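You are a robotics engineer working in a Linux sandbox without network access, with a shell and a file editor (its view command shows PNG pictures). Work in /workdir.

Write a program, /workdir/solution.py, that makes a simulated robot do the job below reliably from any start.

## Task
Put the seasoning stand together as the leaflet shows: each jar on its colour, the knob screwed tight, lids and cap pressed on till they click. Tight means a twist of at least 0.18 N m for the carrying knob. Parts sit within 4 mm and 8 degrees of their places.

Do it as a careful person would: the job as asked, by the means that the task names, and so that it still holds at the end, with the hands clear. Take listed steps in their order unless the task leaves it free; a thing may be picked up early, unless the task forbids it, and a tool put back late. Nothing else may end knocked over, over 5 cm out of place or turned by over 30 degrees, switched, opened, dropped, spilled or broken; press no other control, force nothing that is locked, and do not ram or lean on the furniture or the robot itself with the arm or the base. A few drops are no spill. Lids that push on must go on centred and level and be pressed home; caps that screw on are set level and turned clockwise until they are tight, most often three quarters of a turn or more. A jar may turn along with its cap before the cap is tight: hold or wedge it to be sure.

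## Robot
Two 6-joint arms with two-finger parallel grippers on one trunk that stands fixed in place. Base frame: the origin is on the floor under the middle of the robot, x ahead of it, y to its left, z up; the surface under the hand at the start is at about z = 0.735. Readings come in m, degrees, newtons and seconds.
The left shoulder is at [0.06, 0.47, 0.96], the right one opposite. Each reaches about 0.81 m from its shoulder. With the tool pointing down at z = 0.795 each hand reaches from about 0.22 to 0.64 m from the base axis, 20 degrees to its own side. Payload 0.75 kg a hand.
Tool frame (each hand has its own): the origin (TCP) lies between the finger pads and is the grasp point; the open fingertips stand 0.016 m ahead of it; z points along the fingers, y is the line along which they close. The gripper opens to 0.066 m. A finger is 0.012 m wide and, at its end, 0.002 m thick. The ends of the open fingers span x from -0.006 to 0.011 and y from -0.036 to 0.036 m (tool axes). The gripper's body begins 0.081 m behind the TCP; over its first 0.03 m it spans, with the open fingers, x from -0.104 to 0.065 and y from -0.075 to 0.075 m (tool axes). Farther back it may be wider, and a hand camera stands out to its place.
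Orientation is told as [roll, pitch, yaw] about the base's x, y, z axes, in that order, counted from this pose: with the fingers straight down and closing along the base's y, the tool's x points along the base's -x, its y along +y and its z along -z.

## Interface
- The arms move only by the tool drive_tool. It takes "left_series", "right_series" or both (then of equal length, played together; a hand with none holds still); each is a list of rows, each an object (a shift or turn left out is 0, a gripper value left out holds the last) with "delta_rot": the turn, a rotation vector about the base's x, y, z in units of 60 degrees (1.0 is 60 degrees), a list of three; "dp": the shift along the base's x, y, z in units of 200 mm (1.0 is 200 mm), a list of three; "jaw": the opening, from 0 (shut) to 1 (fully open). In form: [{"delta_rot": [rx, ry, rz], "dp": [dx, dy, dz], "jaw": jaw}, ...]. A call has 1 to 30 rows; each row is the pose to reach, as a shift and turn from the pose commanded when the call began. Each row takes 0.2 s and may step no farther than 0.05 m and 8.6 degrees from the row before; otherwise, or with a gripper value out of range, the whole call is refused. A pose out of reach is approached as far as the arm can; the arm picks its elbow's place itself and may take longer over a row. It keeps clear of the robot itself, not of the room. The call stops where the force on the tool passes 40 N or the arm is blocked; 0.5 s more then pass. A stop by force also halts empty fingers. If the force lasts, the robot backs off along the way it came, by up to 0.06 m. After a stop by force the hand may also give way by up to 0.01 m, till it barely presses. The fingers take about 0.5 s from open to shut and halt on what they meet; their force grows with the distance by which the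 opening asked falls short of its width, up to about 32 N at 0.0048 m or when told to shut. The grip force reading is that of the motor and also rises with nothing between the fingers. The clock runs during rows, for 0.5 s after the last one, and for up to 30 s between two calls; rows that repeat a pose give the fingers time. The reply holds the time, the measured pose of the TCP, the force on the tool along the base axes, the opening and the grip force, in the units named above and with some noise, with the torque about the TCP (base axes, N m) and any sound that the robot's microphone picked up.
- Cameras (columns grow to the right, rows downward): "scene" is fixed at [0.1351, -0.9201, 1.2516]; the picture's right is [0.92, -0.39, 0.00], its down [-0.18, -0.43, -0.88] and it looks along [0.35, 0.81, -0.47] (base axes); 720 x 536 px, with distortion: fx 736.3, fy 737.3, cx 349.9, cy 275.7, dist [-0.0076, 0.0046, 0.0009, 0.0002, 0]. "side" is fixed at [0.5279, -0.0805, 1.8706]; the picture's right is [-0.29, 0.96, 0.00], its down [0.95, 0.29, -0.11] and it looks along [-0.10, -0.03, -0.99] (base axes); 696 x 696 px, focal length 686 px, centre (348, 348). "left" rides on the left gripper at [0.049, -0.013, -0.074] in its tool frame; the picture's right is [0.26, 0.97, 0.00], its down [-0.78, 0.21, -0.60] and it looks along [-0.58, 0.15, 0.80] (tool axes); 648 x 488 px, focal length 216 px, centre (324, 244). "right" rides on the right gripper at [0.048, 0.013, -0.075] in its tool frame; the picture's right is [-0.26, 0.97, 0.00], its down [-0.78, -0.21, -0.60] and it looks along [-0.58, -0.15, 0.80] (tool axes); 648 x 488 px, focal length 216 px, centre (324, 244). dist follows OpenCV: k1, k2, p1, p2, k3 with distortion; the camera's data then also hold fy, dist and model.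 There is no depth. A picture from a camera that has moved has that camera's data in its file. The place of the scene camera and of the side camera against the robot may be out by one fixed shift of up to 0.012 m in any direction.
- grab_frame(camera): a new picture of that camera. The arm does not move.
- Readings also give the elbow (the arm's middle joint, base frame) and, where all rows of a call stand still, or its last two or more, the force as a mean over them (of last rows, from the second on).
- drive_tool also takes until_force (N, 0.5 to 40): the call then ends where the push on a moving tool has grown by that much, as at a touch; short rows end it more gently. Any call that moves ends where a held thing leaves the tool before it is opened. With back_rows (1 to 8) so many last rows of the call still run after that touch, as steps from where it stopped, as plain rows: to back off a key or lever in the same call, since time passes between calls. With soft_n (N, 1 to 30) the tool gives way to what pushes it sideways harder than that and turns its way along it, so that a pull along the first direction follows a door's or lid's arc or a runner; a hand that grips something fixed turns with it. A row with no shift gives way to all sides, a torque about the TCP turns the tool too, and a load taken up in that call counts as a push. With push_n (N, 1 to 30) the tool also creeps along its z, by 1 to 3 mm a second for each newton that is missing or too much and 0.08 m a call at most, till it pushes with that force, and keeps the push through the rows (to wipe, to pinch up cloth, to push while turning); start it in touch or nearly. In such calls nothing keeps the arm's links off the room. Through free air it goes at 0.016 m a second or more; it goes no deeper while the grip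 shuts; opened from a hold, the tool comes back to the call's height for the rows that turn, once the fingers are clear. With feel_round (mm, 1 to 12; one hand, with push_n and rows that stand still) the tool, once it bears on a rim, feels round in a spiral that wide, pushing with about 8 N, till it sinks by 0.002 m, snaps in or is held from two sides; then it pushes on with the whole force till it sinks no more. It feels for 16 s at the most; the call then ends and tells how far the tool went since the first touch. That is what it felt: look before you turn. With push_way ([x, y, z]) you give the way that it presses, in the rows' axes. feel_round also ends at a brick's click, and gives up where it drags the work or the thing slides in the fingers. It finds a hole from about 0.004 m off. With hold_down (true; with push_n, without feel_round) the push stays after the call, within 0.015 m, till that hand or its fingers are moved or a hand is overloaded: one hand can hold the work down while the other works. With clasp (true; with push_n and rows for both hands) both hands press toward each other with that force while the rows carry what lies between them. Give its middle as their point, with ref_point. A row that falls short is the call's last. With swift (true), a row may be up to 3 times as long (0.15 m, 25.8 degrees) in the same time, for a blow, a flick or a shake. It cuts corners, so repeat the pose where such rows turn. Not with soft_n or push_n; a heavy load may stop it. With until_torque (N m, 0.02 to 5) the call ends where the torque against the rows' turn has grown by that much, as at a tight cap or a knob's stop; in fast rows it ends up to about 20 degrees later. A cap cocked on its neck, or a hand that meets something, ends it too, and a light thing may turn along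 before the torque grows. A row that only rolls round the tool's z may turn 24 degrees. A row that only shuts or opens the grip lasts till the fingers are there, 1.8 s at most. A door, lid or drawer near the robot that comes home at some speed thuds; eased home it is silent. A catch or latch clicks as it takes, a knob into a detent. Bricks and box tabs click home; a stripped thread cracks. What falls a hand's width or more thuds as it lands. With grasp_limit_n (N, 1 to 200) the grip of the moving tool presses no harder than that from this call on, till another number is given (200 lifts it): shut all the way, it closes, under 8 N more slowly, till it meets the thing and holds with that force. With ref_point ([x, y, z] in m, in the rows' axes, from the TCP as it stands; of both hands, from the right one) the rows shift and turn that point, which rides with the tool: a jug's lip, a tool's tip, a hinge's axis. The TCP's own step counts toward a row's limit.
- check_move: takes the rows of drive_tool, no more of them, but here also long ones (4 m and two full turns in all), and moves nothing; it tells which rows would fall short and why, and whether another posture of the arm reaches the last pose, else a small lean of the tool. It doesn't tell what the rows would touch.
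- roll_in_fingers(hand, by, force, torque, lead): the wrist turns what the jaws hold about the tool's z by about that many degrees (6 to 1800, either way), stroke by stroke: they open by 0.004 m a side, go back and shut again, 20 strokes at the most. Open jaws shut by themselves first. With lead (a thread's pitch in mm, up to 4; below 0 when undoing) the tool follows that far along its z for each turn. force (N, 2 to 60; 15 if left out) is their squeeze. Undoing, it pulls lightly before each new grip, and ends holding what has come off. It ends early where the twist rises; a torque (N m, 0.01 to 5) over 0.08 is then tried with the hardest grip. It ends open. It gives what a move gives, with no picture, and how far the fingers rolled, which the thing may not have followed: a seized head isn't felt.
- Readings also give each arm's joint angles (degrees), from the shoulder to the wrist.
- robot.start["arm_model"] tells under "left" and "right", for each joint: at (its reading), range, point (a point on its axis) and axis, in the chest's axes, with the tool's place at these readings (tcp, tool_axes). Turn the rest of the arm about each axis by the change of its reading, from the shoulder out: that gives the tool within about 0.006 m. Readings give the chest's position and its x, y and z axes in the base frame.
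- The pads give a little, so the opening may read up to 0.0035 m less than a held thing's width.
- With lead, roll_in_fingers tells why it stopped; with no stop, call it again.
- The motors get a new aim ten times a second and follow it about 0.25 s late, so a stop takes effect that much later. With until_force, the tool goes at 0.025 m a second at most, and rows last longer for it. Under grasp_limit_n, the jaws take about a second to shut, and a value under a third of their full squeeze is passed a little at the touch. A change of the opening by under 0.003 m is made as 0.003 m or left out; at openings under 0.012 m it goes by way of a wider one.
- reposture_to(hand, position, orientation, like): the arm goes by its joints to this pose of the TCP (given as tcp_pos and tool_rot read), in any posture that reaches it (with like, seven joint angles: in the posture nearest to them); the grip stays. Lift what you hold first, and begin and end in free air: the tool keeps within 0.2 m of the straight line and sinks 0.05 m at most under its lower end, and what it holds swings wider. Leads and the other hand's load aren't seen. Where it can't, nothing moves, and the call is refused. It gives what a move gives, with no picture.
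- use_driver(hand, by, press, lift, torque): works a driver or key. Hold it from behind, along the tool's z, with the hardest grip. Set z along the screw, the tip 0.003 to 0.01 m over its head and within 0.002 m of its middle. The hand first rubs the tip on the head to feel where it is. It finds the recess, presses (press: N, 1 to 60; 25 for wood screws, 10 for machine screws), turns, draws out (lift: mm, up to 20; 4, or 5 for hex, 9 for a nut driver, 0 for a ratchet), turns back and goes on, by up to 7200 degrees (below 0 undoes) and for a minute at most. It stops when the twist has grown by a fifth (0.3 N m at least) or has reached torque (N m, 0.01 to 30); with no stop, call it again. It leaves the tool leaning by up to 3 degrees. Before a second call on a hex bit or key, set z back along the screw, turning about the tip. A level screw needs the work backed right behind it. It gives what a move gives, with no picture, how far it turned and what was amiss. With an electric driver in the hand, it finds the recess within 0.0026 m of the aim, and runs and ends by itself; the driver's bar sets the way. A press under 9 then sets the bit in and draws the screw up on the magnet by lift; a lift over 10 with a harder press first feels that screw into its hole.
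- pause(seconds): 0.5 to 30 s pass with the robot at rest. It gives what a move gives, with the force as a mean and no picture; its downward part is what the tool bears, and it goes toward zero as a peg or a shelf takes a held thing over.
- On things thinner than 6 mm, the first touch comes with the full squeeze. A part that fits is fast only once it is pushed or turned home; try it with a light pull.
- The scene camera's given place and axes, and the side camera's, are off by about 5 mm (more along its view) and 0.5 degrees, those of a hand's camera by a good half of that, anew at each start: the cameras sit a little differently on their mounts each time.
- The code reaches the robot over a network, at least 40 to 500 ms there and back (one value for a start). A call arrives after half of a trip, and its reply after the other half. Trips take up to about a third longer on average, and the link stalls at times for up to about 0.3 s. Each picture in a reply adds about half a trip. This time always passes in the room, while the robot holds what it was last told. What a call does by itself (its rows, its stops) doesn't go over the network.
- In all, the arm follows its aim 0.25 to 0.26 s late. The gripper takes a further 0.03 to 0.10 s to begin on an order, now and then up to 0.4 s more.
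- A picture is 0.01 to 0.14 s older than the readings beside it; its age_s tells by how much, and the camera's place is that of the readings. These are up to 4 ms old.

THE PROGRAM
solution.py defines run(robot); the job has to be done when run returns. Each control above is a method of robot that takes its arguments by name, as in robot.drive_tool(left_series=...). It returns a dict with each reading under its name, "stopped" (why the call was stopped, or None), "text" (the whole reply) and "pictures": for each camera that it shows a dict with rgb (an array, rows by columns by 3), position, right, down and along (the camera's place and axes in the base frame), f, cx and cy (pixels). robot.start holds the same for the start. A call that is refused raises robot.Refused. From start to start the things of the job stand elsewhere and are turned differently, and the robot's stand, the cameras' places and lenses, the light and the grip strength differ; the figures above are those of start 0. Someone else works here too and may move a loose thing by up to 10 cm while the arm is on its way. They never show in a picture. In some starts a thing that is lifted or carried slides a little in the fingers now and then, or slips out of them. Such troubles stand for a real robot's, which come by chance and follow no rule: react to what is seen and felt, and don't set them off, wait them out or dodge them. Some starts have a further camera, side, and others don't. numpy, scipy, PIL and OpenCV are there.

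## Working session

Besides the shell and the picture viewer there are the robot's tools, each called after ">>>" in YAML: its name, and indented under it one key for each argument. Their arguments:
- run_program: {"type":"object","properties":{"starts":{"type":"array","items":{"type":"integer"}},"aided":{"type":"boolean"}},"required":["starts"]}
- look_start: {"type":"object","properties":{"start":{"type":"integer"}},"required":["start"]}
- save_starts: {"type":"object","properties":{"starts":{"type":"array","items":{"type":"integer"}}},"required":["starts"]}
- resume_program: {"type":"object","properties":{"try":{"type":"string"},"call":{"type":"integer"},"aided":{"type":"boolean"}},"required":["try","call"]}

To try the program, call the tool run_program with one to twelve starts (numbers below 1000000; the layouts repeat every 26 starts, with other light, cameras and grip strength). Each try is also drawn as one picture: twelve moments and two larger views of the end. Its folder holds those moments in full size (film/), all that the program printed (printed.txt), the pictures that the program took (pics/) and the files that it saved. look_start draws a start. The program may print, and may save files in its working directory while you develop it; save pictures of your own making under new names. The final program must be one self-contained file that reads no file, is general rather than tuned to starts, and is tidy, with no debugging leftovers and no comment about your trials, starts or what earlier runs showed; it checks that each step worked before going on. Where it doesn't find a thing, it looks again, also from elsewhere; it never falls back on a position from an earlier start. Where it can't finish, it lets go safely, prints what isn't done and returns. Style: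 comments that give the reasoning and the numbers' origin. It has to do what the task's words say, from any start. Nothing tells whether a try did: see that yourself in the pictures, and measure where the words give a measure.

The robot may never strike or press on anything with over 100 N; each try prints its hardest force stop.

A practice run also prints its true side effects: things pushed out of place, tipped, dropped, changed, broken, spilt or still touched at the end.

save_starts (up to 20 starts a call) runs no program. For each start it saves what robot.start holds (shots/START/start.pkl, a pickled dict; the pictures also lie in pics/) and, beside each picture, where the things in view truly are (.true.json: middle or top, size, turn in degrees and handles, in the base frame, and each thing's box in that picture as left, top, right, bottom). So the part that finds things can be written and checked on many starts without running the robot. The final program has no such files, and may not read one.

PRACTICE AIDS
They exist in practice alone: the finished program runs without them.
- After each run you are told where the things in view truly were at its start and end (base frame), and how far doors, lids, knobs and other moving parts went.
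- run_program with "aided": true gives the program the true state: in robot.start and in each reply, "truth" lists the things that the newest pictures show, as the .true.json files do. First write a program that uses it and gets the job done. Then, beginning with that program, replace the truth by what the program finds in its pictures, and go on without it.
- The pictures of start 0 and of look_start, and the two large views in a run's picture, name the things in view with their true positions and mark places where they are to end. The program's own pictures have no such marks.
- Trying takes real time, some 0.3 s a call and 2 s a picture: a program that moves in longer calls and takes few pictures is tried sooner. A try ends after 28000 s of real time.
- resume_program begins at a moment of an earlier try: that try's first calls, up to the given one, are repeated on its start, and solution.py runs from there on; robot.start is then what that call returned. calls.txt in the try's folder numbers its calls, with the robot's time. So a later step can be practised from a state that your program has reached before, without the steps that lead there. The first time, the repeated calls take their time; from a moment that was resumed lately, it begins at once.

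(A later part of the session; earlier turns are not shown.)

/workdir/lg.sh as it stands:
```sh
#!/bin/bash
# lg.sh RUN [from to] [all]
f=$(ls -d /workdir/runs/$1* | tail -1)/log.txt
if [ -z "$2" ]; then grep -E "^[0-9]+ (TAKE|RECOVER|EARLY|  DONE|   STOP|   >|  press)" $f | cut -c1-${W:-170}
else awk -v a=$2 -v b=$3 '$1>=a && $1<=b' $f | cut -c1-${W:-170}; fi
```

```bash
cd /workdir && cat src/i_screw.py src/j_find.py src/k_job.py
```

```text
# ---------------------------------------------------------------- screwing the knob

LEAD = 1 * MM  # an M6 thread
TWIST = 0.25  # N m: safely over the 0.18 that is asked


class Wrench:
    """A hand that turns the knob stroke by stroke. It can't reach there upright, so it swings round the stud."""
    OPENING = 47 * MM

    def __init__(self, world, knob):
        self.world, self.knob = world, knob
        self.home = world.base.pose[:2, 3]
        spins, options = np.arange(-180, 180, 10) * DEG, []
        for arm, grip in itertools.product(world.arms, GRIPS[KNOB]):
            if grip.width > 30 * MM and abs(grip.pose[2, 2]) > 0.7:
                tools = shift(*self.home, MAT_TOP + PLATE_TOP * MM) @ frame(rot_z(spins)) @ grip.pose
                costs = posture_costs(arm, tools, 5 * MM)
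                for first, count in itertools.product(range(len(spins)), range(5, 17)):
                    worst = np.take(costs, range(first, first + count), mode="wrap").max()
                    options.append((worst + 16 / count, spins[first], (count - 1) * 10 * DEG, arm, grip))
        _, self.low, span, self.arm, self.grip = min(options, key=lambda option: option[0])
        self.high = self.low + span

    def tool(self, angle):
        """The hand draws the base back toward where it lay, or it would creep away over the strokes."""
        stud = self.world.base.pose[:2, 3]
        return frame(rot_z(angle), [*stud + np.clip(self.home - stud, -1 * MM, 1 * MM), self.knob.pose[2, 3]]) @ self.grip.pose

    def sweep(self, start, end, step, press=0.0, **options):
        angles = np.linspace(start, end, int(abs(end - start) / step) + 2)[1:]
        poses = shift(0, 0, -press) @ np.array([self.tool(angle) for angle in angles])
        return self.arm.follow(self.arm.joints_for(poses), **options)

    def angle(self):
        spin, middle = (self.arm.true_pose() @ inverse(self.grip.pose))[:3, :3], (self.low + self.high) / 2
        return middle + wrap(np.arctan2(spin[1, 0], spin[0, 0]) - middle)

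    def stroke(self):
        """Grip, turn clockwise, let go and look. Gives whether the twist rose."""
        world, arm, knob = self.world, self.arm, self.knob
        if self.angle() < self.high - 5 * DEG:
            self.sweep(self.angle(), self.high, 6 * DEG)
        settle(arm, self.tool(self.high), tries=3)
        arm.grip(0)
        # The loose base turns along from 0.3 N m on. So the last turns are slow, and press it onto the mat.
        late = knob.pose[2, 3] - MAT_TOP < (PLATE_TOP + 2) * MM
        stopped = self.sweep(self.high, self.low, (3 if late else 6) * DEG, (7 if late else 1) * MM,
                             touching=True, until_torque=TWIST)
        sunk = LEAD * (self.high - self.angle()) / (2 * np.pi)
        arm.grip(self.OPENING)
        knob.place = shift(0, 0, -sunk) @ knob.place
        world.doubt(knob, spread(0.15 * MM, 0.1 * DEG))
        world.doubt(world.plate, spread(0.1 * MM, [0, 0, 0.2 * DEG]))
        world.jostle(2 * MM if stopped else 1 * MM, 4 * DEG if stopped else 0.6 * DEG)
        check(world, arm, world.base, knob)
        return bool(stopped) and "torque" in stopped


def screw(world, knob):
    """Turn the knob down till the twist rises at the very start of a stroke, just as it did in the one before."""
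    wrench, was_tight = Wrench(world, knob), False
    arm = wrench.arm
    rest(world, world.other(arm))
    arm.opening = wrench.OPENING
    free_move(world, arm, stand_off(wrench.tool(wrench.high)))
    check(world, arm, knob)
    glide(arm, *(stand_off(wrench.tool(wrench.high), share) for share in (0.5, 0)))
    for _ in range(int(10 * 2 * np.pi / (wrench.high - wrench.low))):  # six turns should do
        tight = wrench.stroke()
        if tight and was_tight and wrench.high - wrench.angle() < 25 * DEG:
            knob.fast = True
            break
        was_tight = tight
    back_off(arm)


# ---------------------------------------------------------------- finding things

def grid(x0, x1, y0, y1, step):
    return np.array([(x, y, 0) for x in np.arange(x0, x1, step) for y in np.arange(y0, y1, step)])


def outline_scores(view, solids, motions, most, covers=()):
    """How well the solids' edges lie on the picture's after each of many small motions, and the share in sight."""
    points, tangents = visible_edges(view, solids, covers, most=most)
    if len(points) < 8:
        return np.zeros((2, len(motions)))
    along = view.project(points + 1e-4 * tangents) - view.project(points)
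    ways = np.round(np.arctan2(along[:, 1], along[:, 0]) / (np.pi / 8)).astype(int) % 8
    pixels = view.project(apply(motions, points))
    x, y = np.moveaxis((pixels + 0.5).clip(0, view.size - 1).astype(int), -1, 0)
    shown = view.shows(pixels)
    return (view.edge_map[y, x, ways] * shown).sum(1) / (shown.sum(1) + 4), shown.mean(1)


def find_bench(view):
    """The mat's pose in the scene camera's picture, wherever it lies within the arms' reach."""
    best = []
    for angle in np.arange(-6, 7, 2) * DEG:
        pose, shifts = frame(rot_z(angle), [0.48, 0, MAT_TOP]), frame(pos=grid(-0.12, 0.12, -0.3, 0.3, 5 * MM))
        scores = np.prod(outline_scores(view, [(shape, pose) for shape in BENCH.seen + BASE.seen], shifts, 150), 0)
        best.append((scores.max(), shifts[scores.argmax()] @ pose))
    return max(best, key=lambda found: found[0])[1]


# A part's colour as log(R/G), log(B/G) and log(G), each less the mat's in the same picture, which takes out
# the camera's cast; then the radius and height (mm) of a ring of points that lie within that colour.
TINTS = {"spoon": (0.53, -0.49, -0.3, 3, 45), "plate": (0.38, -0.42, 0.3, 9, 5), "pot": (-0.5, 0.48, -0.4, 6, 35),
         "cap": (0.4, -1.1, 0.3, 7, 12), "pickle": (0.03, -0.44, 0.1, 12, 30), "chilli": (0.7, -0.2, -0.1, 12, 30),
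         "sugar": (0.22, 0.09, 0.5, 12, 30), "lid": (0.24, 0.13, -0.1, 19, 9), "knob": (0.58, -0.14, -0.5, 8, 78),
         "peanut": (0.35, -0.18, 0.3, 12, 30), "spacer": (0.4, -0.28, 0.1, 7, 20)}


def ground(world, places, skip):
    """The height of what a part would lie on at each place."""
    heights = np.full(len(places), TABLE_TOP)
    for thing in {world.bench, world.base, world.plate} - {skip}:
        slab, local = thing.kind.seen[0], apply(inverse(thing.pose), places)
        over = ((local > slab.low) & (local < slab.high))[:, :2].all(1)
        heights[over] = np.maximum(heights[over], thing.pose[2, 3] + slab.high[2])
    return heights


class Search:
    """Looks for a part in pictures taken from several sides: by its colour first, then by its outline."""

    def __init__(self, world, views, thing):
        self.world, self.views, self.thing, self.kind = world, views, thing, thing.kind
        *tint, radius, height = TINTS[thing.name.split()[0]]
        self.ring = circle(0, 0, height * MM, radius * MM)[::max(3, int(radius)), :3]
        self.colours = [self.colour_map(view, tint) for view in views]
        self.others = [other for other in world.known() if other is not thing]

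    def colour_map(self, view, tint):
        logs = np.log(view.smooth + 4)
        logs = np.dstack([logs[..., 0] - logs[..., 1], logs[..., 2] - logs[..., 1], logs[..., 1]])
        mat = apply(self.world.bench.pose, grid(-0.08, 0.19, -0.41, 0.41, 10 * MM))
        mat = view.project(mat[ground(self.world, mat, None) < MAT_TOP + 5 * MM])
        mat = view.pick(logs, mat[view.shows(mat)])
        # Of what lies there, the greener half is mat for sure.
        off = logs - np.median(mat[mat[:, 0] <= np.median(mat[:, 0])], 0) - tint
        return np.exp(-0.5 * ((off / [0.14, 0.12 + 0.15 * abs(tint[1]), 0.9]) ** 2).sum(2))

    def colour(self, poses):
        """How well the colour suits each pose in each picture, and how much that picture counts."""
        points, found = apply(poses, self.ring), []
        for view, colours in zip(self.views, self.colours):
            pixels = view.project(points)
            shown = view.shows(pixels).mean(1)
            near = (0.25 / np.linalg.norm(points[:, 0] - view.eye, axis=1)).clip(0, 1) ** 2
            found.append([view.pick(colours, pixels).mean(1), near * shown ** 2])
        return np.moveaxis(found, 1, 0)

    def scores(self, pose, motions, covered=False):
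        colours, weights = self.colour(motions @ pose)
        outlines = np.zeros(colours.shape)
        for k in np.argsort(-weights.mean(1))[:5]:
            covers = [solid for other in self.others if covered for solid in other.seen()]
            outlines[k], shown = outline_scores(self.views[k], [(shape, pose) for shape in self.kind.seen], motions, 30, covers)
            weights[k] *= shown
        weights *= outlines != 0
        return (weights * outlines * (0.25 + colours)).sum(0) / (weights.sum(0) + 0.3)

    def resting(self):
        """The ways in which the part may rest, each with its middle over the origin and its lowest point at zero."""
        rots = [np.eye(3)] if self.kind is not PLATE else list(rot_z(np.arange(-40, 41, 4) * DEG))
        if self.kind not in (LID, PLATE):
            rots += list(rot_z(np.arange(0, 360, 20) * DEG) @ rot_y(np.pi / 2))
        poses = frame(np.array(rots)) @ shift(*-self.kind.middle)
        poses[:, 2, 3] -= apply(poses, self.kind.skin)[..., 2].min(1)
        return poses

    def candidates(self, places):
        places[:, 2] = ground(self.world, places, self.thing)
        found = []
        for pose in self.resting():
            middles = places + apply(pose, self.kind.middle)
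            free = np.min([distance_to(other.kind, other.pose, middles) for other in self.others], 0) > 2 * MM
            colours, weights = self.colour(frame(pos=places[free]) @ pose)
            likely = places[free][(colours * weights).sum(0) > 0.3 * weights.sum(0) + 0.02]
            # An outline hardly changes within 60 mm, so the places share it tile by tile.
            tiles = np.floor(likely[:, :2] / (60 * MM)) @ [1, 100]
            for tile in np.unique(tiles):
                here = likely[tiles == tile]
                middle = here.mean(0)
                scores = self.scores(shift(*middle) @ pose, frame(pos=here - middle))
                found.append((scores.max(), shift(*here[scores.argmax()]) @ pose))
        return sorted(found, key=lambda candidate: -candidate[0])

    def refine(self, pose, grounded=True):
        """Random tries round a pose, ever closer: the part may also lean on the mat's edge."""
        for size in (1, 1, 0.6, 0.35, 0.2):
            steps = self.world.rng.normal(size=(200, 6)) * size * np.r_[[2.5 * MM] * 3, [6 * DEG] * 3]
            steps[0], middle = 0, apply(pose, self.kind.middle)
            motions = frame(Rotation.from_rotvec(steps[:, 3:]).as_matrix(), middle + steps[:, :3]) @ shift(*-middle)
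            if grounded:  # it has to touch the ground, and would rather have its middle low
                points = apply(motions @ pose, self.kind.skin)
                under = ground(self.world, points.reshape(-1, 3), self.thing).reshape(points.shape[:2])
                motions[:, 2, 3] -= (points[..., 2] - under).min(1)
            scores = self.scores(pose, motions, covered=True) - 4 * grounded * (apply(motions, middle)[:, 2] - middle[2])
            pose = motions[scores.argmax()] @ pose
        return scores.max(), pose

    def right_way_round(self, pose):
        """A lying jar's contents look alike from both ends; the empty neck of the glass tells where its mouth is.

        The spacer is alike at both ends, and easier to stand up if its top lies toward the robot.
        """
        def neck(pose):
            outlines, shown = np.array([outline_scores(view, [(NECK, pose)], np.eye(4)[None], 60, [(JAR.seen[0], pose)])
                                        for view in self.views])[..., 0].T
            weights = self.colour(pose[None])[1][:, 0] * shown * (outlines != 0)
            return outlines @ weights / (weights.sum() + 0.1)

        if pose[2, 2] > 0.5 or self.kind not in (JAR, SPACER):
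            return pose
        other = pose @ frame(rot_y(np.pi), [0, 0, self.kind.seen[0].profile[:, 1].sum()])
        return max(pose, other, key=neck if self.kind is JAR else lambda pose: -pose[0, 2])

    def best(self, places, hints=()):
        """The score and pose of the likeliest find among these places, or at one of the poses hinted at."""
        found = [self.refine(pose) for _, pose in self.candidates(places)[:6]] + [self.refine(pose, False) for pose in hints]
        score, pose = max(found, key=lambda find: find[0], default=(0, np.eye(4)))
        return score, self.right_way_round(pose)


def viewpoint(world, point, away):
    """The arm and pose that point at a place from so far away with least strain. There the fingers don't hide it."""
    options = []
    for arm in world.arms:
        way = point - SHOULDERS[arm.side]
        poses = np.array([pointing(point, np.arctan2(way[1], way[0]) * share, tilt * DEG) @ shift(0, 0, -away)
                          for share in (0.4, 0.7, 1) for tilt in range(0, 51, 5)])
        costs = posture_costs(arm, poses, 0) + np.where(clearance(world, poses, hand_balls(FULLY_OPEN)) < FAR, 9, 0)
        options.append((costs.min(), arm.side, arm, poses[costs.argmin()]))
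    return min(options)[2:]


def look_round(world, places, away=0.2):
    """Pictures of places on the bench (x, y in mm) from above, all placed by the bench as it is known in the end."""
    places = np.clip(places, [-190, -450], [130, 300]) * MM
    stations, views = [viewpoint(world, apply(world.bench.pose, [x, y, 0]), away) for x, y in places], []
    for arm in dict.fromkeys(arm for arm, _ in stations):
        rest(world, world.other(arm))
        arm.opening = FULLY_OPEN
        for pose in (pose for user, pose in stations if user is arm):
            free_move(world, arm, pose)
            view = world.look(arm)
            if view.placed:
                views.append((view, inverse(world.bench.pose) @ view.pose))
    for view, pose in views:
        view.pose = world.bench.pose @ pose
    return [view for view, _ in views]


# A picture shows about 180 by 400 mm of the table clear of the fingers, so these show every place at least twice.
# Each arm begins where the base or the plate is in sight, which place its camera best.
STATIONS = [(-40, -60), (-40, 140), (-40, 300), (110, 260), (130, 90), (130, -80), (130, -240), (130, -400), (0, -400),
            (0, -240), (-140, -400), (-140, -260), (-140, -120), (-140, 40)]
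SURE = 0.31  # the score of a find: true ones reach 0.33 to 0.6, look-alikes 0.3 at the most


def locate(world, thing, views, places, hints=()):
    """Search pictures for a part and, if it is there, note its pose. Gives whether it was found."""
    score, pose = Search(world, views, thing).best(places, hints)
    if thing.kind is JAR and score > 0.2 and pose[2, 2] < 0.5:  # its glass shows only from close by
        middle, axis = apply(inverse(world.bench.pose), apply(pose, JAR.middle))[:2] / MM, pose[:2, 2]
        close = look_round(world, [middle + reach * axis - [15, 0] for reach in (-45, 0, 45)], 0.14)
        score, pose = Search(world, close, thing).best(grid(-0.03, 0.03, -0.03, 0.03, 4 * MM) + apply(pose, JAR.middle))
    if score > SURE:
        world.put(thing, pose, spread(2.5 * MM, (1 if thing is world.plate else 3) * DEG))
    return score > SURE


def whole_table(world):
    return apply(world.bench.pose, grid(-0.23, 0.25, -0.56, 0.44, 4 * MM))


def find_again(world, thing, spots=()):
    """Look for a part round where it was last, then everywhere. It may also be in or on top of one of the spots."""
    was, mouths = thing.pose, thing.mouths
    hints = [was] + [shift(0, 0, up) @ spot.seat for spot in spots for up in (0, 9.5 * MM)]
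    middle, near = thing.middle, grid(-0.15, 0.15, -0.15, 0.15, 4 * MM)
    thing.holder, thing.place, thing.mouths = None, was if thing is world.plate else None, ()
    if thing in world.stand:
        world.stand.remove(thing)
    places = apply(inverse(world.bench.pose), middle)[:2] / MM + [(-70, -60), (50, -60), (50, 60), (-70, 60)]
    if (locate(world, thing, look_round(world, places), near + middle, hints)
            or locate(world, thing, look_round(world, STATIONS), whole_table(world), hints)):
        for pose, passed in [(was, mouths)] + [(spot.seat, spot.mouths) for spot in spots]:
            if passed and np.linalg.norm((thing.pose - pose)[:2, 3]) < 6 * MM:
                thing.mouths = passed
        if any(mouth.on in world.stand for mouth in thing.mouths):
            world.stand.append(thing)
    return thing.place is not None


def survey(world):
    """Find the bench, then every part. The most striking ones come first, so the plainer can't be taken for them."""
    bench = world.bench
    bench.place = find_bench(View(world.robot.start["pictures"]["scene"]))
    world.doubt(bench, spread([20 * MM, 20 * MM, 0], [0, 0, 1 * DEG]))
    world.put(world.base, bench.pose, spread([3 * MM, 3 * MM, 0], [0, 0, 1 * DEG]))
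    world.put(world.plate, bench.pose @ shift(*np.array(RAILS) * MM), spread([3 * MM, 3 * MM, 0.5 * MM], [0, 0, 1 * DEG]))
    for k, at in enumerate(COLLARS):
        spoon, spot = world.add(f"spoon {k + 1}", SPOON), collar(world, at)
        world.put(spoon, spot.seat, spread([0.7 * MM, 0.7 * MM, 0.3 * MM], [1.5 * DEG, 1.5 * DEG, 4 * DEG]))
        spoon.mouths = spot.mouths
    kinds = {"pot": POT, "cap": CAP, "pickle jar": JAR, "chilli jar": JAR, "sugar jar": JAR,
             **{f"lid {k + 1}": LID for k in range(4)}, "knob": KNOB, "peanut jar": JAR, "spacer": SPACER}
    missing = [world.add(name, kind) for name, kind in kinds.items()]
    for away in (0.2, 0.16):
        if missing:
            views = look_round(world, STATIONS, away)
            missing = [thing for thing in missing if not locate(world, thing, views, whole_table(world))]


# ---------------------------------------------------------------- the job

def leaflet(world):
    """The steps in the leaflet's order: which parts would do, and where one of them goes.

    The hands lean in from the robot's side, so within a step the far places are filled first.
    """
    def named(name):
        return [thing for thing in world.things if thing.name.startswith(name)]

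    def on_stud(height, play, fall):
        return Spot(world.base, shift(0, 0, height * MM), (Mouth(world.base, (0, 0, STUD_TOP), play),), fall * MM)

    def on_top(name, height, rim, play):
        return Spot(*named(name), shift(0, 0, height * MM), (Mouth(*named(name), (0, 0, rim), play),), 1 * MM)

    jars = ("peanut", "pickle", "chilli", "sugar")
    return [(named("spacer"), on_stud(BASE_TOP, 0.5, 2)), (named("plate"), on_stud(PLATE_FOOT, 0.5, 0)),
            (named("knob"), on_stud(60, 0.5, 0)),  # the thread takes at this height
            *[(named(jar), stand_hole(world, WELLS[jar], (1.5, 0.7))) for jar in jars],
            *[(named("lid"), on_top(jar, 62, 70, 1.5)) for jar in jars],
            *[(named("spoon"), stand_hole(world, SPOON_HOLES[k], (1.6, 0.7))) for k in (2, 0, 3, 1)],
            (named("pot"), stand_hole(world, POT_HOLE, (1.8, 1.0))), (named("cap"), on_top("pot", 62.5, 70.5, 0.6))]


def fetch_early(world, steps):
    """Think the job through. Gives a part that the growing stand would put out of reach, and a place for it."""
    def ease(thing):
        spot = Spot(thing, inverse(thing.pose) @ squared(thing.kind, thing.pose))
        return min(best_hold(world, thing, arm, grip, spot)[0] for arm in world.arms for grip in GRIPS[thing.kind][::2])

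    places = {thing: thing.place for thing in world.things}
    now = {thing: ease(thing) for thing in world.known() if thing.kind in (LID, POT, CAP, KNOB, JAR)}
    free, left = {thing: parking_spots(world, thing) for thing in now}, world.known()
    try:
        for parts, goal in steps:
            costs = {thing: ease(thing) if thing in now else 0 for thing in parts if thing in left}
            if not costs or goal.on.place is None:
                continue
            thing = min(costs, key=costs.get)
            if thing in now and costs[thing] > now[thing] + 1.5 and now[thing] < NO_WAY:
                options = []
                for spot in free[thing]:
                    if spot.pose[2, 2] > 0.5:
                        thing.place = spot.pose
                        options.append((plan_move(world, thing, goal).cost, spot))
                return thing, min(options, key=lambda option: option[0], default=(0, None))[1]
            thing.place = goal.seat
            left.remove(thing)
        return None, None
    finally:
        for thing, place in places.items():
            thing.place = place


def empty_hands(world):
    """Put down what a hand still holds, on a free place if it can be reached, and take both hands clear."""
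    for arm in world.arms:
        thing = arm.held
        if thing and arm.width > arm.held_width / 2:
            glide(arm, shift(0, 0, np.clip(MAT_TOP + 85 * MM - thing.pose[2, 3], 0, 60 * MM)) @ arm.true_pose(), touching=True)
            spots = free_holes(world, thing) if thing.kind is SPOON else parking_spots(world, thing)
            if thing is world.plate:
                spots = [Spot(world.bench, shift(*np.array(RAILS) * MM))]
            min((Carry(world, thing, spot) for spot in spots), key=lambda carry: carry.cost).set_down()
        elif thing:
            thing.holder, thing.place, arm.held = None, thing.pose, None
            arm.drive.weigh(0)
            arm.grip(arm.held_opening)
            back_off(arm)


def recover(world, trouble, goal):
    print(f"{trouble}; trying again")
    lost = set(trouble.lost)
    for _ in range(3):
        try:
            empty_hands(world)
            for thing in sorted(lost, key=world.things.index):
                if thing is world.base:
                    world.jostle(10 * MM)
                    look_round(world, STATIONS[:2])
                else:
                    find_again(world, thing, [goal] if goal else [])
                lost.remove(thing)
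            return
        except Missed as more:
            print(f"{more}; trying again")
            lost |= set(more.lost)


def bring(world, parts, goal):
    """Get one of the parts to a spot, whatever goes wrong on the way. Gives the part, or None."""
    barred = []
    for _ in range(10):
        move = None
        try:
            for thing in parts:
                if thing.place is not None and goal.holds(thing):
                    return thing
            moves = {thing: plan_move(world, thing, goal, barred) for thing in parts if thing.place is not None}
            thing = min(moves, key=lambda thing: moves[thing].cost, default=None)
            if not thing or moves[thing].cost >= NO_WAY:
                return None
            move = moves[thing]
            take(world, thing, move)
            Carry(world, thing, move.to).set_down()
            if move.to is goal and not goal.mouths:
                return thing
        except Missed as trouble:
            barred += [(move.arm, id(move.grip))] if move and not trouble.lost else []
            recover(world, trouble, goal)
    return None


def tighten(world, knob):
    for _ in range(4):
        try:
            screw(world, knob)
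        except Missed as trouble:
            recover(world, trouble, None)
        if knob.fast:
            return


def assemble(world, steps, done):
    for _ in range(4):
        thing, spot = fetch_early(world, steps) if not done else (None, None)
        if not spot or not bring(world, [thing], spot):
            break
    for parts, goal in steps[len(done):]:
        thing = bring(world, [part for part in parts if part not in done], goal)
        if thing and thing.kind is KNOB:
            tighten(world, thing)
        done.append(thing)
        if not thing or thing.kind in (KNOB, LID, CAP) and not thing.fast:
            print(f"Not done: the {parts[0].name}")
            if parts[0].kind in (SPACER, PLATE):
                return


def main(robot):
    world = World(robot)
    survey(world)
    assemble(world, leaflet(world), [])
    for arm in world.arms:
        rest(world, arm)
```

```bash
cd /workdir && cat zdev.py; cat ed.py; cat mont.py; cat dev.py; ls runs/016_start7 | head -30
```

```text
# ================= development harness =================
import pickle,time,os,traceback
np.set_printoptions(linewidth=200,suppress=True,precision=1)
SC=np.r_[[MM]*3,[DEG]*3]
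class Rec:
    def __init__(s,robot): s.r=robot; s.start=robot.start; s.Refused=robot.Refused; s.n=0; s.log=[]; s.truth=robot.start.get('truth'); s.t0=time.time()
    def __getattr__(s,k):
        if k.startswith('__'): raise AttributeError(k)
        def call(**kw):
            out=getattr(s.r,k)(**kw); s.n+=1
            if out.get('truth'): s.truth=out['truth']
            s.log.append((s.n,k,kw,{a:b for a,b in out.items() if a not in('pictures','text')}))
            if s.n>3500: raise KeyboardInterrupt
            if out.get('stopped'): log('   STOP',out['stopped'][:110])
            for l in out.get('text','').split('\n'):
                if k!='grab_frame' and not any(l.startswith(p) for p in ('t:','left_','right_','chest','left joints','right joints','stopped','stops so far')) and l.strip(): log('   >',l[:200])
            return out
        return call
def overlay(W,view,things,k=1.5):
    im=cv2.resize(view.rgb[...,::-1],None,fx=k,fy=k,interpolation=cv2.INTER_CUBIC)
    for t,col in zip(things,[(255,255,0),(255,0,255),(0,255,255),(0,0,255),(0,255,0)]*9):
        P,T=visible_edges(view,t.seen(),W.covers(view,t),spacing=5)
        for u in (view.project(P)+0.5)*k-0.5: cv2.circle(im,(int(u[0]*16),int(u[1]*16)),13,col,-1,cv2.LINE_AA,4)
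    return im
def snap(W,view,tag=''):
    im=overlay(W,view,list(view.fits)); cv2.putText(im,'%d %s '%(W.robot.n,tag)+' '.join('%s %.2f'%(t.name,f.share) for t,f in view.fits.items()),(5,22),0,0.7,(255,255,255),2)
    cv2.imwrite('s%04d.jpg'%W.robot.n,im[:560],[1,88])
class _P(pickle.Pickler):
    def persistent_id(s,o):
        if isinstance(o,Rec): return 'robot'
        if isinstance(o,Kind): return next(k for k,v in KINDS.items() if v is o)
        if isinstance(o,type) and o.__name__ in ('World','Arm','Drive','Thing','Mouth','Spot'): return 'class '+o.__name__
class _U(pickle.Unpickler):
    def persistent_load(s,p): return s.robot if p=='robot' else globals()[p[6:]] if p.startswith('class ') else KINDS[p]
def save(W,name,extra=None):
    with open(name+'.state','wb') as f: _P(f).dump((W.robot.n,W,extra))
KINDS=dict(bench=BENCH,base=BASE,plate=PLATE,spacer=SPACER,knob=KNOB,sugar=JAR,chilli=JAR,pickle=JAR,peanut=JAR,lid=LID,pot=POT,cap=CAP,spoon=SPOON)
def restore(robot,path):
    u=_U(open(path,'rb')); u.robot=robot; n,W,extra=u.load()
    if robot: robot.n=n
    return W,extra
def named(W,n): return next(t for t in W.things if t.name==n)
def tell(W,n):
    for t in W.robot.truth:
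        if n in t['name']: print('    truth',t['name'],np.array(t['centre'])/MM,'tilt',t['tilt'],'yaw',t['yaw'])
_look=World.look
def _look2(W,a,*th):
    v=_look(W,a,*th); snap(W,v); return v
World.look=_look2
def inhand(t):
    p=t.place; return 'foot %s axis %s'%(p[:3,3]/MM,np.arcsin(p[:3,2])/DEG)
def rel(W,t):
    p=inverse(W.base.pose if t is not W.base else W.bench.pose)@t.pose; return '%s foot %s tilt %s'%(t.name,p[:3,3]/MM,np.arcsin(p[:2,2])/DEG)+(' yaw %.1f'%(np.arctan2(p[1,0],p[0,0])/DEG) if t.kind in (PLATE,SPOON,BASE) else '')
def desc(t,m):
    if m.arm is None: return 'NONE'
    T=t.pose@m.tool; q=m.arm.joints_for(T); gp=apply(m.grip.pose,GRIP_POINT)
    return '%s(z%.1f): %s at%s pitch %d q%s op %d cost %.1f to %s z%.1f'%(t.name,t.pose[2,2],m.arm.side,(gp/MM).round(),round(np.arcsin(-m.grip.pose[2,0])/DEG),(q/DEG).round(),m.opening/MM,m.cost,(m.to.pose[:3,3]/MM).round(),m.to.pose[2,2])
def sub(p,*pairs):
    p='/workdir/'+p; s=open(p).read()
    for a,b in zip(pairs[::2],pairs[1::2]):
        assert a in s,(p,a)
        s=s.replace(a,b)
    open(p,'w').write(s)
def between(p,a,b,new):
    p='/workdir/'+p; s=open(p).read(); i=s.index(a); j=s.index(b,i) if b else len(s)
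    open(p,'w').write(s[:i]+new+s[j:])
import sys,glob,cv2,numpy as np
d=sorted(glob.glob('/workdir/runs/'+sys.argv[1]+'*'))[-1]; fs=sorted(glob.glob(d+'/s*.jpg'))
sel=eval(sys.argv[2]) if len(sys.argv)>2 else None
if isinstance(sel,slice): fs=fs[sel]
elif isinstance(sel,tuple): fs=[f for f in fs if sel[0]<=int(f[-8:-4])<=sel[1]]
elif sel: fs=[f for f in fs if int(f[-8:-4]) in sel]
n=int(sys.argv[3]) if len(sys.argv)>3 else 3
ims=[cv2.imread(f) for f in fs]; print(len(ims)); ims+=[0*ims[0]]*(-len(ims)%n)
M=np.vstack([np.hstack(ims[i:i+n]) for i in range(0,len(ims),n)]); k=min(1,1800/M.shape[1],1800/M.shape[0])
cv2.imwrite('/workdir/v/a.png',cv2.resize(M,None,fx=k,fy=k,interpolation=cv2.INTER_AREA))
import pickle,sys,glob
for f in sorted(glob.glob('/workdir/src/[a-y]_*.py')): exec(compile(open(f).read(),f,'exec'))
np.set_printoptions(linewidth=200,suppress=True,precision=2)
b0030.state
b0054.state
b0091.state
b0238.state
b0342.state
b0373.state
b0416.state
b0486.state
b0540.state
b0552.state
b0603.state
b0630.state
b0691.state
b0741.state
b0774.state
calls.txt
film
film.png
log.pkl
log.txt
pics
printed.txt
s0003.jpg
s0005.jpg
s0007.jpg
s0009.jpg
s0011.jpg
s0013.jpg
s0015.jpg
s0017.jpg
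```

```bash
cd /workdir && W=200 ./lg.sh 016_start7 505 580
```

```text
505         look base 87/230 plate 93/149 bench 98/174 lid 2 72/129
507         look base 93/112 plate 93/53 bench 98/161 lid 2 66/139
509         look base 88/78 plate 83/16 bench 96/150 lid 2 66/163
518         look base 89/85 plate 98/27 bench 99/98 lid 2 69/136
518   held foot [ 3.6  0.9 29. ] axis [ -1.3  -2.5 -87.1] 0.0145
518   carry cost 0.8 q [-28.  42.  66.  -6.  71.   0.] op 32
520         look base 77/58 plate 87/496 bench 99/162 peanut jar 0/0 lid 2 68/136
523         look base 70/65 plate 86/448 bench 98/148 peanut jar 0/0 lid 2 73/134
523     hover [-0.4 -0.7  2.2] tilt [0.7 1.2]
524       sunk [-0.2 -0.1 -1.9] F [-5.  2.  3.]
525       sunk [ 0.4 -0.2 -3.8] F [-5.  2.  3.]
526         look base 75/60 plate 86/425 bench 98/142 peanut jar 0/0 lid 2 73/134
526   in peanut jar [ 0.5 -0.4 -4. ] foot [ 2.8  1.2 29.4] axis [  2.2  -3.6 -85.8]
537    > heard: snap
537   press True [  1.6   0.8 -10. ] F [ 6. -3.  1.]
540         look base 69/78 plate 88/509 bench 98/205 lid 2 77/134
540   DONE lid 2 foot [36.1 55.6 69.4] tilt [4.  2.3] | base foot [-2.6 -2.   0. ] tilt [0. 0.] yaw 0.4  TRUE d[-2.  4.  3.] tilt 0 yaw -13.0
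540 BRING lid 1
540 TAKE lid 3(z1.0): right at[ 0.  0. 19.] pitch 42 q[ 38.  59.  59.  15.  19. -18.] op 30 cost 5.4 to [515.  82. 817.] z1.0
543         look base 91/139 plate 85/126 bench 95/228 lid 3 17/116
543 RECOVER the lid 3 isn't seen where it was ['lid 3']
545         look base 87/90 plate 83/229 bench 99/307
547         look base 92/92 plate 85/305 bench 99/211
550         look base 81/13 plate 91/241 bench 94/314
552         look base 68/24 plate 88/295 bench 94/348
552   best lid 3 0.55
552 LOCATE lid 3 True [606.  24. 758.] axis [0.0, -0.0, 1.0]  TRUE d[ 1.  3. -1.] tilt 0 yaw -11.0
552 BRING lid 1
552 BRING lid 1
552 BRING spoon 1
552 TAKE spoon 4(z1.0): left at[ 0.  0. 61.] pitch 18 q[ 17.  23. 111. -26.  50. 106.] op 28 cost 3.5 to [515.  32. 758.] z1.0
554         look base 70/45 plate 66/63 bench 92/390 spoon 4 90/68
556         look base 63/49 plate 75/56 bench 90/373 spoon 4 80/82
558         look base 56/56 plate 55/63 bench 87/390 spoon 4 89/108
562         look base 24/15 plate 10/12 bench 92/384 spoon 4 86/99
562   held foot [24.2  0.4 66.4] axis [-20.2  -0.1 -69.8] 0.0106
562   carry cost 1.5 q [-39.  55.  48. -15.  62.  37.] op 28
564         look base 83/23 plate 87/300 bench 96/267 spoon 4 84/99
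568         look base 75/23 plate 85/308 bench 95/255 spoon 4 83/100
570         look base 92/16 plate 84/310 bench 96/253 spoon 4 82/100
570     hover [-0.1  0.5  3. ] tilt [0.1 0.4]
571       sunk [-0.5  0.9 -2.9] F [-8.  7.  1.]
572       sunk [ 0.1  0.3 -3.1] F [-6.  6.  0.]
573         look base 86/23 plate 85/311 bench 96/246 spoon 4 81/93
573   in plate [ 0.2 -0.5 -3.9] foot [23.   0.7 67.9] axis [-19.   -0.5 -71. ]
577         look base 78/34 plate 77/357 bench 97/213 spoon 4 78/68
577     hover [ 0.6 -0.5  3.3] tilt [0.  0.2]
578       sunk [ 0.8 -1.  -1.5] F [ 3. -2.  2.]
579       sunk [ 0.7 -0.8 -2.4] F [-3.  1.  3.]
580         look base 83/35 plate 75/357 bench 98/208 spoon 4 78/61
```

```bash
cd /workdir && W=200 ./lg.sh 016_start7 | grep -E "TAKE|EARLY|RECOV" ; cat runs/016_start7/printed.txt; cat o1.txt | head -60
```

```text
30 EARLY None None
30 TAKE spacer(z1.0): left at[ 0.  0. 19.] pitch 7 q[-58.  51.  67.  -4.  56.  -0.] op 38 cost 2.4 to [481. 140. 766.] z1.0
54 TAKE plate(z1.0): left at[-35. 104.   4.] pitch 0 q[ 8. 45. 77. -2. 59.  5.] op 58 cost 1.9 to [480. 140. 794.] z1.0
91 TAKE knob(z1.0): left at[ 0.  0. 79.] pitch 30 q[-48.  56.  47.   1.  48.  -7.] op 49 cost 2.8 to [480. 139. 805.] z1.0
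238 TAKE peanut jar(z1.0): right at[ 0.  0. 58.] pitch 14 q[37. 47. 65.  2. 53. -8.] op 66 cost 4.3 to [290.  -0. 735.] z1.0
256 TAKE peanut jar(z1.0): left at[ 0.  0. 58.] pitch 7 q[-63.  41.  79.  -1.  56.  -6.] op 66 cost 2.2 to [515. 193. 758.] z1.0
342 TAKE pickle jar(z1.0): right at[ 0.  0. 58.] pitch 42 q[  15.   48.   73.   48.   67. -112.] op 66 cost 4.7 to [514.  80. 758.] z1.0
373 TAKE chilli jar(z1.0): right at[ 0.  0. 58.] pitch 7 q[41. 38. 82.  1. 51. -3.] op 66 cost 3.9 to [290.  -0. 735.] z1.0
388 TAKE chilli jar(z1.0): left at[ 0.  0. 58.] pitch 0 q[-62.  44.  72.  -3.  65.  -5.] op 66 cost 2.0 to [445. 194. 758.] z1.0
416 TAKE sugar jar(z1.0): right at[ 0.  0. 58.] pitch 28 q[ 31.  24. 112. -26.  38. 107.] op 66 cost 3.5 to [444.  82. 758.] z1.0
486 TAKE lid 2(z1.0): right at[ 0.  0. 20.] pitch 28 q[33. 60. 52. -1. 38.  5.] op 30 cost 5.6 to [290. 120. 735.] z1.0
502 TAKE lid 2(z1.0): left at[ 0.  0. 20.] pitch 0 q[-55.  32. 104.  -2.  44.   2.] op 30 cost 2.5 to [516. 197. 818.] z1.0
540 TAKE lid 3(z1.0): right at[ 0.  0. 19.] pitch 42 q[ 38.  59.  59.  15.  19. -18.] op 30 cost 5.4 to [515.  82. 817.] z1.0
543 RECOVER the lid 3 isn't seen where it was ['lid 3']
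552 TAKE spoon 4(z1.0): left at[ 0.  0. 61.] pitch 18 q[ 17.  23. 111. -26.  50. 106.] op 28 cost 3.5 to [515.  32. 758.] z1.0
603 TAKE spoon 1(z1.0): left at[ 0.  0. 61.] pitch 9 q[-14.  22. 110. -13.  45.  66.] op 28 cost 2.4 to [443.  34. 758.] z1.0
630 TAKE spoon 2(z1.0): left at[ 0.  0. 61.] pitch 0 q[-10.  22. 109.  -2.  50.  64.] op 28 cost 2.1 to [511. 245. 758.] z1.0
691 TAKE spoon 3(z1.0): left at[ 0.  0. 61.] pitch 0 q[ -1.  22. 110.  -3.  49.  73.] op 28 cost 2.1 to [441. 246. 758.] z1.0
741 TAKE pot(z1.0): left at[ 0.  0. 66.] pitch 14 q[-26.  53.  52.  -3.  61.   1.] op 38 cost 2.9 to [431. 137. 758.] z1.0
774 TAKE cap(z1.0): left at[ 0.  0. 12.] pitch 14 q[-19.  56.  57.  -2.  53.  -7.] op 46 cost 2.9 to [431. 135. 818.] z1.0
the lid 3 isn't seen where it was; trying again
Not done: the lid 1
Not done: the lid 1
Not done: the lid 1
done 14 calls 822 real 2881 cpu 224
015_start66 14
  early lid 2 [598. -94.] [ 290. -120.] 24s
   knob 1(z0.1): right at[ 0.  0. 50.] pitch -70 q[35. 42. 85. -9. 33. 70.] op 24 cost 6.8 to [477.  -7. 805.] z1.0
   peanut 1(z1.0): right at[ 0.  0. 58.] pitch 0 q[26. 36. 86.  0. 59. -4.] op 66 cost 4.5 to [335. -60. 735.] z1.0
   chilli 1(z0.0): right at[ 0.  0. 58.] pitch 42 q[ 74.  33. 125. -69.  52. -48.] op 66 cost 5.1 to [441.  48. 758.] z1.0
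   spoon 0(z1.0): left at[ 0.  0. 61.] pitch 0 q[-37.  35.  87.  -0.  58.  38.] op 28 cost 11.3 to [441. 100. 758.] z1.0
   NONE spoon 0
   spoon 1(z1.0): left at[ 0.  0. 61.] pitch 0 q[-31.  29.  97.  -0.  54.  44.] op 28 cost 11.3 to [441. 100. 758.] z1.0
   NONE spoon 1
   pot 1(z1.0): left at[ 0.  0. 66.] pitch 35 q[-23.  62.  42.  -6.  41.  10.] op 38 cost 4.8 to [431.  -8. 758.] z1.0
   cap(z1.0): left at[ 0.  0. 12.] pitch -42 q[-23.  59.  59. -47.  51. -84.] op 39 cost 6.4 to [431.  -8. 818.] z1.0
  71s
015_start65 13
  early lid 3 [ 677. -185.] [ 335. -180.] 132s
   lid 3(z1.0): right at[ 0.  0. 20.] pitch 35 q[ 24.  60.  55.   7.  31. -11.] op 30 cost 4.1 to [ 335. -180.  735.] z1.0
  early pot 1 [666. -47.] [ 290. -120.] 334s
   pot 1(z1.0): right at[ 0.  0. 55.] pitch 50 q[ 36.  65.  43. -13.  22.  16.] op 41 cost 5.7 to [ 290. -120.  735.] z1.0
  early cap [ 648. -126.] [290. -60.] 553s
   cap(z1.0): right at[ 0.  0. 12.] pitch -35 q[  34.   61.   55.  -23.   31. -145.] op 46 cost 6.0 to [290. -60. 735.] z1.0
   plate(z1.0): left at[-35. 104.   4.] pitch 25 q[-22.  46.  79.  18.  33. -36.] op 58 cost 11.7 to [ 534. -110.  794.] z1.0
   knob 1(z0.1): right at[ 0.  0. 79.] pitch -60 q[ 21.  37.  98. -11.  22.  20.] op 42 cost 5.4 to [ 534. -110.  805.] z1.0
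   peanut 1(z1.0): right at[ 0.  0. 65.] pitch -21 q[ 19.  50.  59. -20.  78. -65.] op 66 cost 5.8 to [568. -54. 758.] z1.0
   lid 1(z1.0): right at[ 0.  0. 19.] pitch 42 q[ -0.  49.  75. -30.  38.  79.] op 30 cost 5.7 to [568. -54. 818.] z1.0
   spoon 0(z1.0): right at[ 0.  0. 61.] pitch 36 q[ 47.  67.  32.  21.  51. -37.] op 28 cost 5.7 to [ 569. -218.  758.] z1.0
   spoon 3(z1.0): left at[ 0.  0. 61.] pitch 27 q[-16.  30. 101. -37.  40.  86.] op 28 cost 7.0 to [498.  -2. 758.] z1.0
   spoon 3(z1.0): right at[ 0.  0. 61.] pitch 18 q[ 44.  60.  38.  10.  67. -34.] op 28 cost 4.1 to [ 499. -218.  758.] z1.0
   spoon 2(z1.0): left at[ 0.  0. 61.] pitch 45 q[-18.  33. 105. -72.  39. 115.] op 28 cost 5.6 to [568.  -2. 758.] z1.0
  690s
015_start58 6
  early cap [603. -39.] [290. -60.] 82s
   cap(z1.0): right at[ 0.  0. 12.] pitch -35 q[ 34.  65.  47.  26.  38. 137.] op 46 cost 6.3 to [290. -60. 735.] z1.0
   knob 1(z0.1): right at[ 0.  0. 50.] pitch 70 q[ 28.  59.  51.  -4.  83. -16.] op 24 cost 6.8 to [475. -58. 805.] z1.0
   peanut 1(z0.0): right at[ 0.  0. 58.] pitch -70 q[ 57.  21. 129. -39.  28. 101.] op 66 cost 7.7 to [315. 145. 760.] z0.0
   peanut 1(z0.0): left at[ 0.  0. 58.] pitch 42 q[-78.  50.  83.  39.  80.  39.] op 66 cost 4.1 to [510.  -2. 758.] z1.0
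   lid 1(z0.9): right at[ 0.  0. 20.] pitch 7 q[-7. 52. 64. 18. 61. 14.] op 30 cost 6.1 to [335.   0. 735.] z1.0
   spoon 0(z1.0): left at[ 0.  0. 61.] pitch 9 q[-39.  36.  86.  -7.  51.  39.] op 28 cost 5.8 to [440.  49. 758.] z1.0
   spoon 3(z1.0): left at[ 0.  0. 61.] pitch 9 q[-19.  22. 110. -11.  43.  64.] op 28 cost 5.9 to [440.  49. 758.] z1.0
   pot 1(z1.0): left at[ 0.  0. 66.] pitch 54 q[-36.  66.  41. -22.  20.  27.] op 38 cost 7.5 to [429. -59. 758.] z1.0
  161s
015_start75 23
  early cap [587.  18.] [290. -60.] 53s
   cap(z1.0): left at[ 0.  0. 12.] pitch 42 q[-47.  65.  49.  39.  34. -58.] op 46 cost 7.5 to [290. -60. 735.] z1.0
   knob 1(z0.1): right at[ 0.  0. 79.] pitch 50 q[ 9. 60. 56. 37. 76. 66.] op 49 cost 4.9 to [481. -54. 805.] z1.0
   peanut 1(z1.0): right at[ 0.  0. 58.] pitch 0 q[29. 32. 93.  0. 55. -1.] op 66 cost 4.8 to [ 335. -120.  735.] z1.0
   sugar 1(z0.0): right at[ 0.  0. 58.] pitch 42 q[-32.  46.  92.  36.  78.  33.] op 66 cost 4.5 to [ 446. -110.  758.] z1.0
   lid 1(z1.0): right at[ 0.  0. 20.] pitch 7 q[16. 45. 76. -0. 51.  1.] op 30 cost 6.0 to [335.   0. 735.] z1.0
   lid 2(z1.0): right at[ 0.  0. 20.] pitch 21 q[ 29.  64.  41.  13.  57. -36.] op 23 cost 4.8 to [ 446. -110.  818.] z1.0
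   spoon 0(z1.0): left at[ 0.  0. 61.] pitch 9 q[-39.  36.  85.  -7.  52.  40.] op 28 cost 5.9 to [446.  54. 758.] z1.0
   spoon 0(z1.0): right at[ 0.  0. 61.] pitch 27 q[ 50.  54.  52.  14.  50. -32.] op 28 cost 4.4 to [ 516. -162.  758.] z1.0
   spoon 3(z1.0): left at[ 0.  0. 61.] pitch 9 q[-18.  23. 109. -11.  44.  65.] op 28 cost 5.9 to [446.  54. 758.] z1.0
   spoon 3(z1.0): right at[ 0.  0. 61.] pitch 27 q[ 50.  54.  52.  14.  50. -32.] op 28 cost 4.5 to [ 446. -162.  758.] z1.0
   pot 1(z1.0): left at[ 0.  0. 66.] pitch 54 q[-36.  67.  39. -21.  21.  25.] op 38 cost 7.8 to [435. -54. 758.] z1.0
  99s
015_start62 10
   knob 1(z0.1): right at[ 0.  0. 50.] pitch 90 q[ 31.  51.  64.   2.  58. -14.] op 24 cost 7.5 to [ 290. -225.  746.] z0.1
   peanut 1(z1.0): right at[ 0.  0. 58.] pitch 0 q[ 35.  35.  87.   0.  58. -10.] op 66 cost 4.5 to [290. -60. 735.] z1.0
   lid 4(z1.0): right at[ 0.  0. 20.] pitch 7 q[ 6. 52. 62. -1. 59.  7.] op 30 cost 5.4 to [290.   0. 735.] z1.0
   lid 3(z1.0): right at[ 0.  0. 20.] pitch 28 q[35. 65. 40. -3. 47.  7.] op 23 cost 5.3 to [444. -65. 818.] z1.0
   spoon 0(z1.0): left at[ 0.  0. 61.] pitch 0 q[-37.  35.  86.  -0.  59.  38.] op 28 cost 12.0 to [444.  99. 758.] z1.0
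   NONE spoon 0
```

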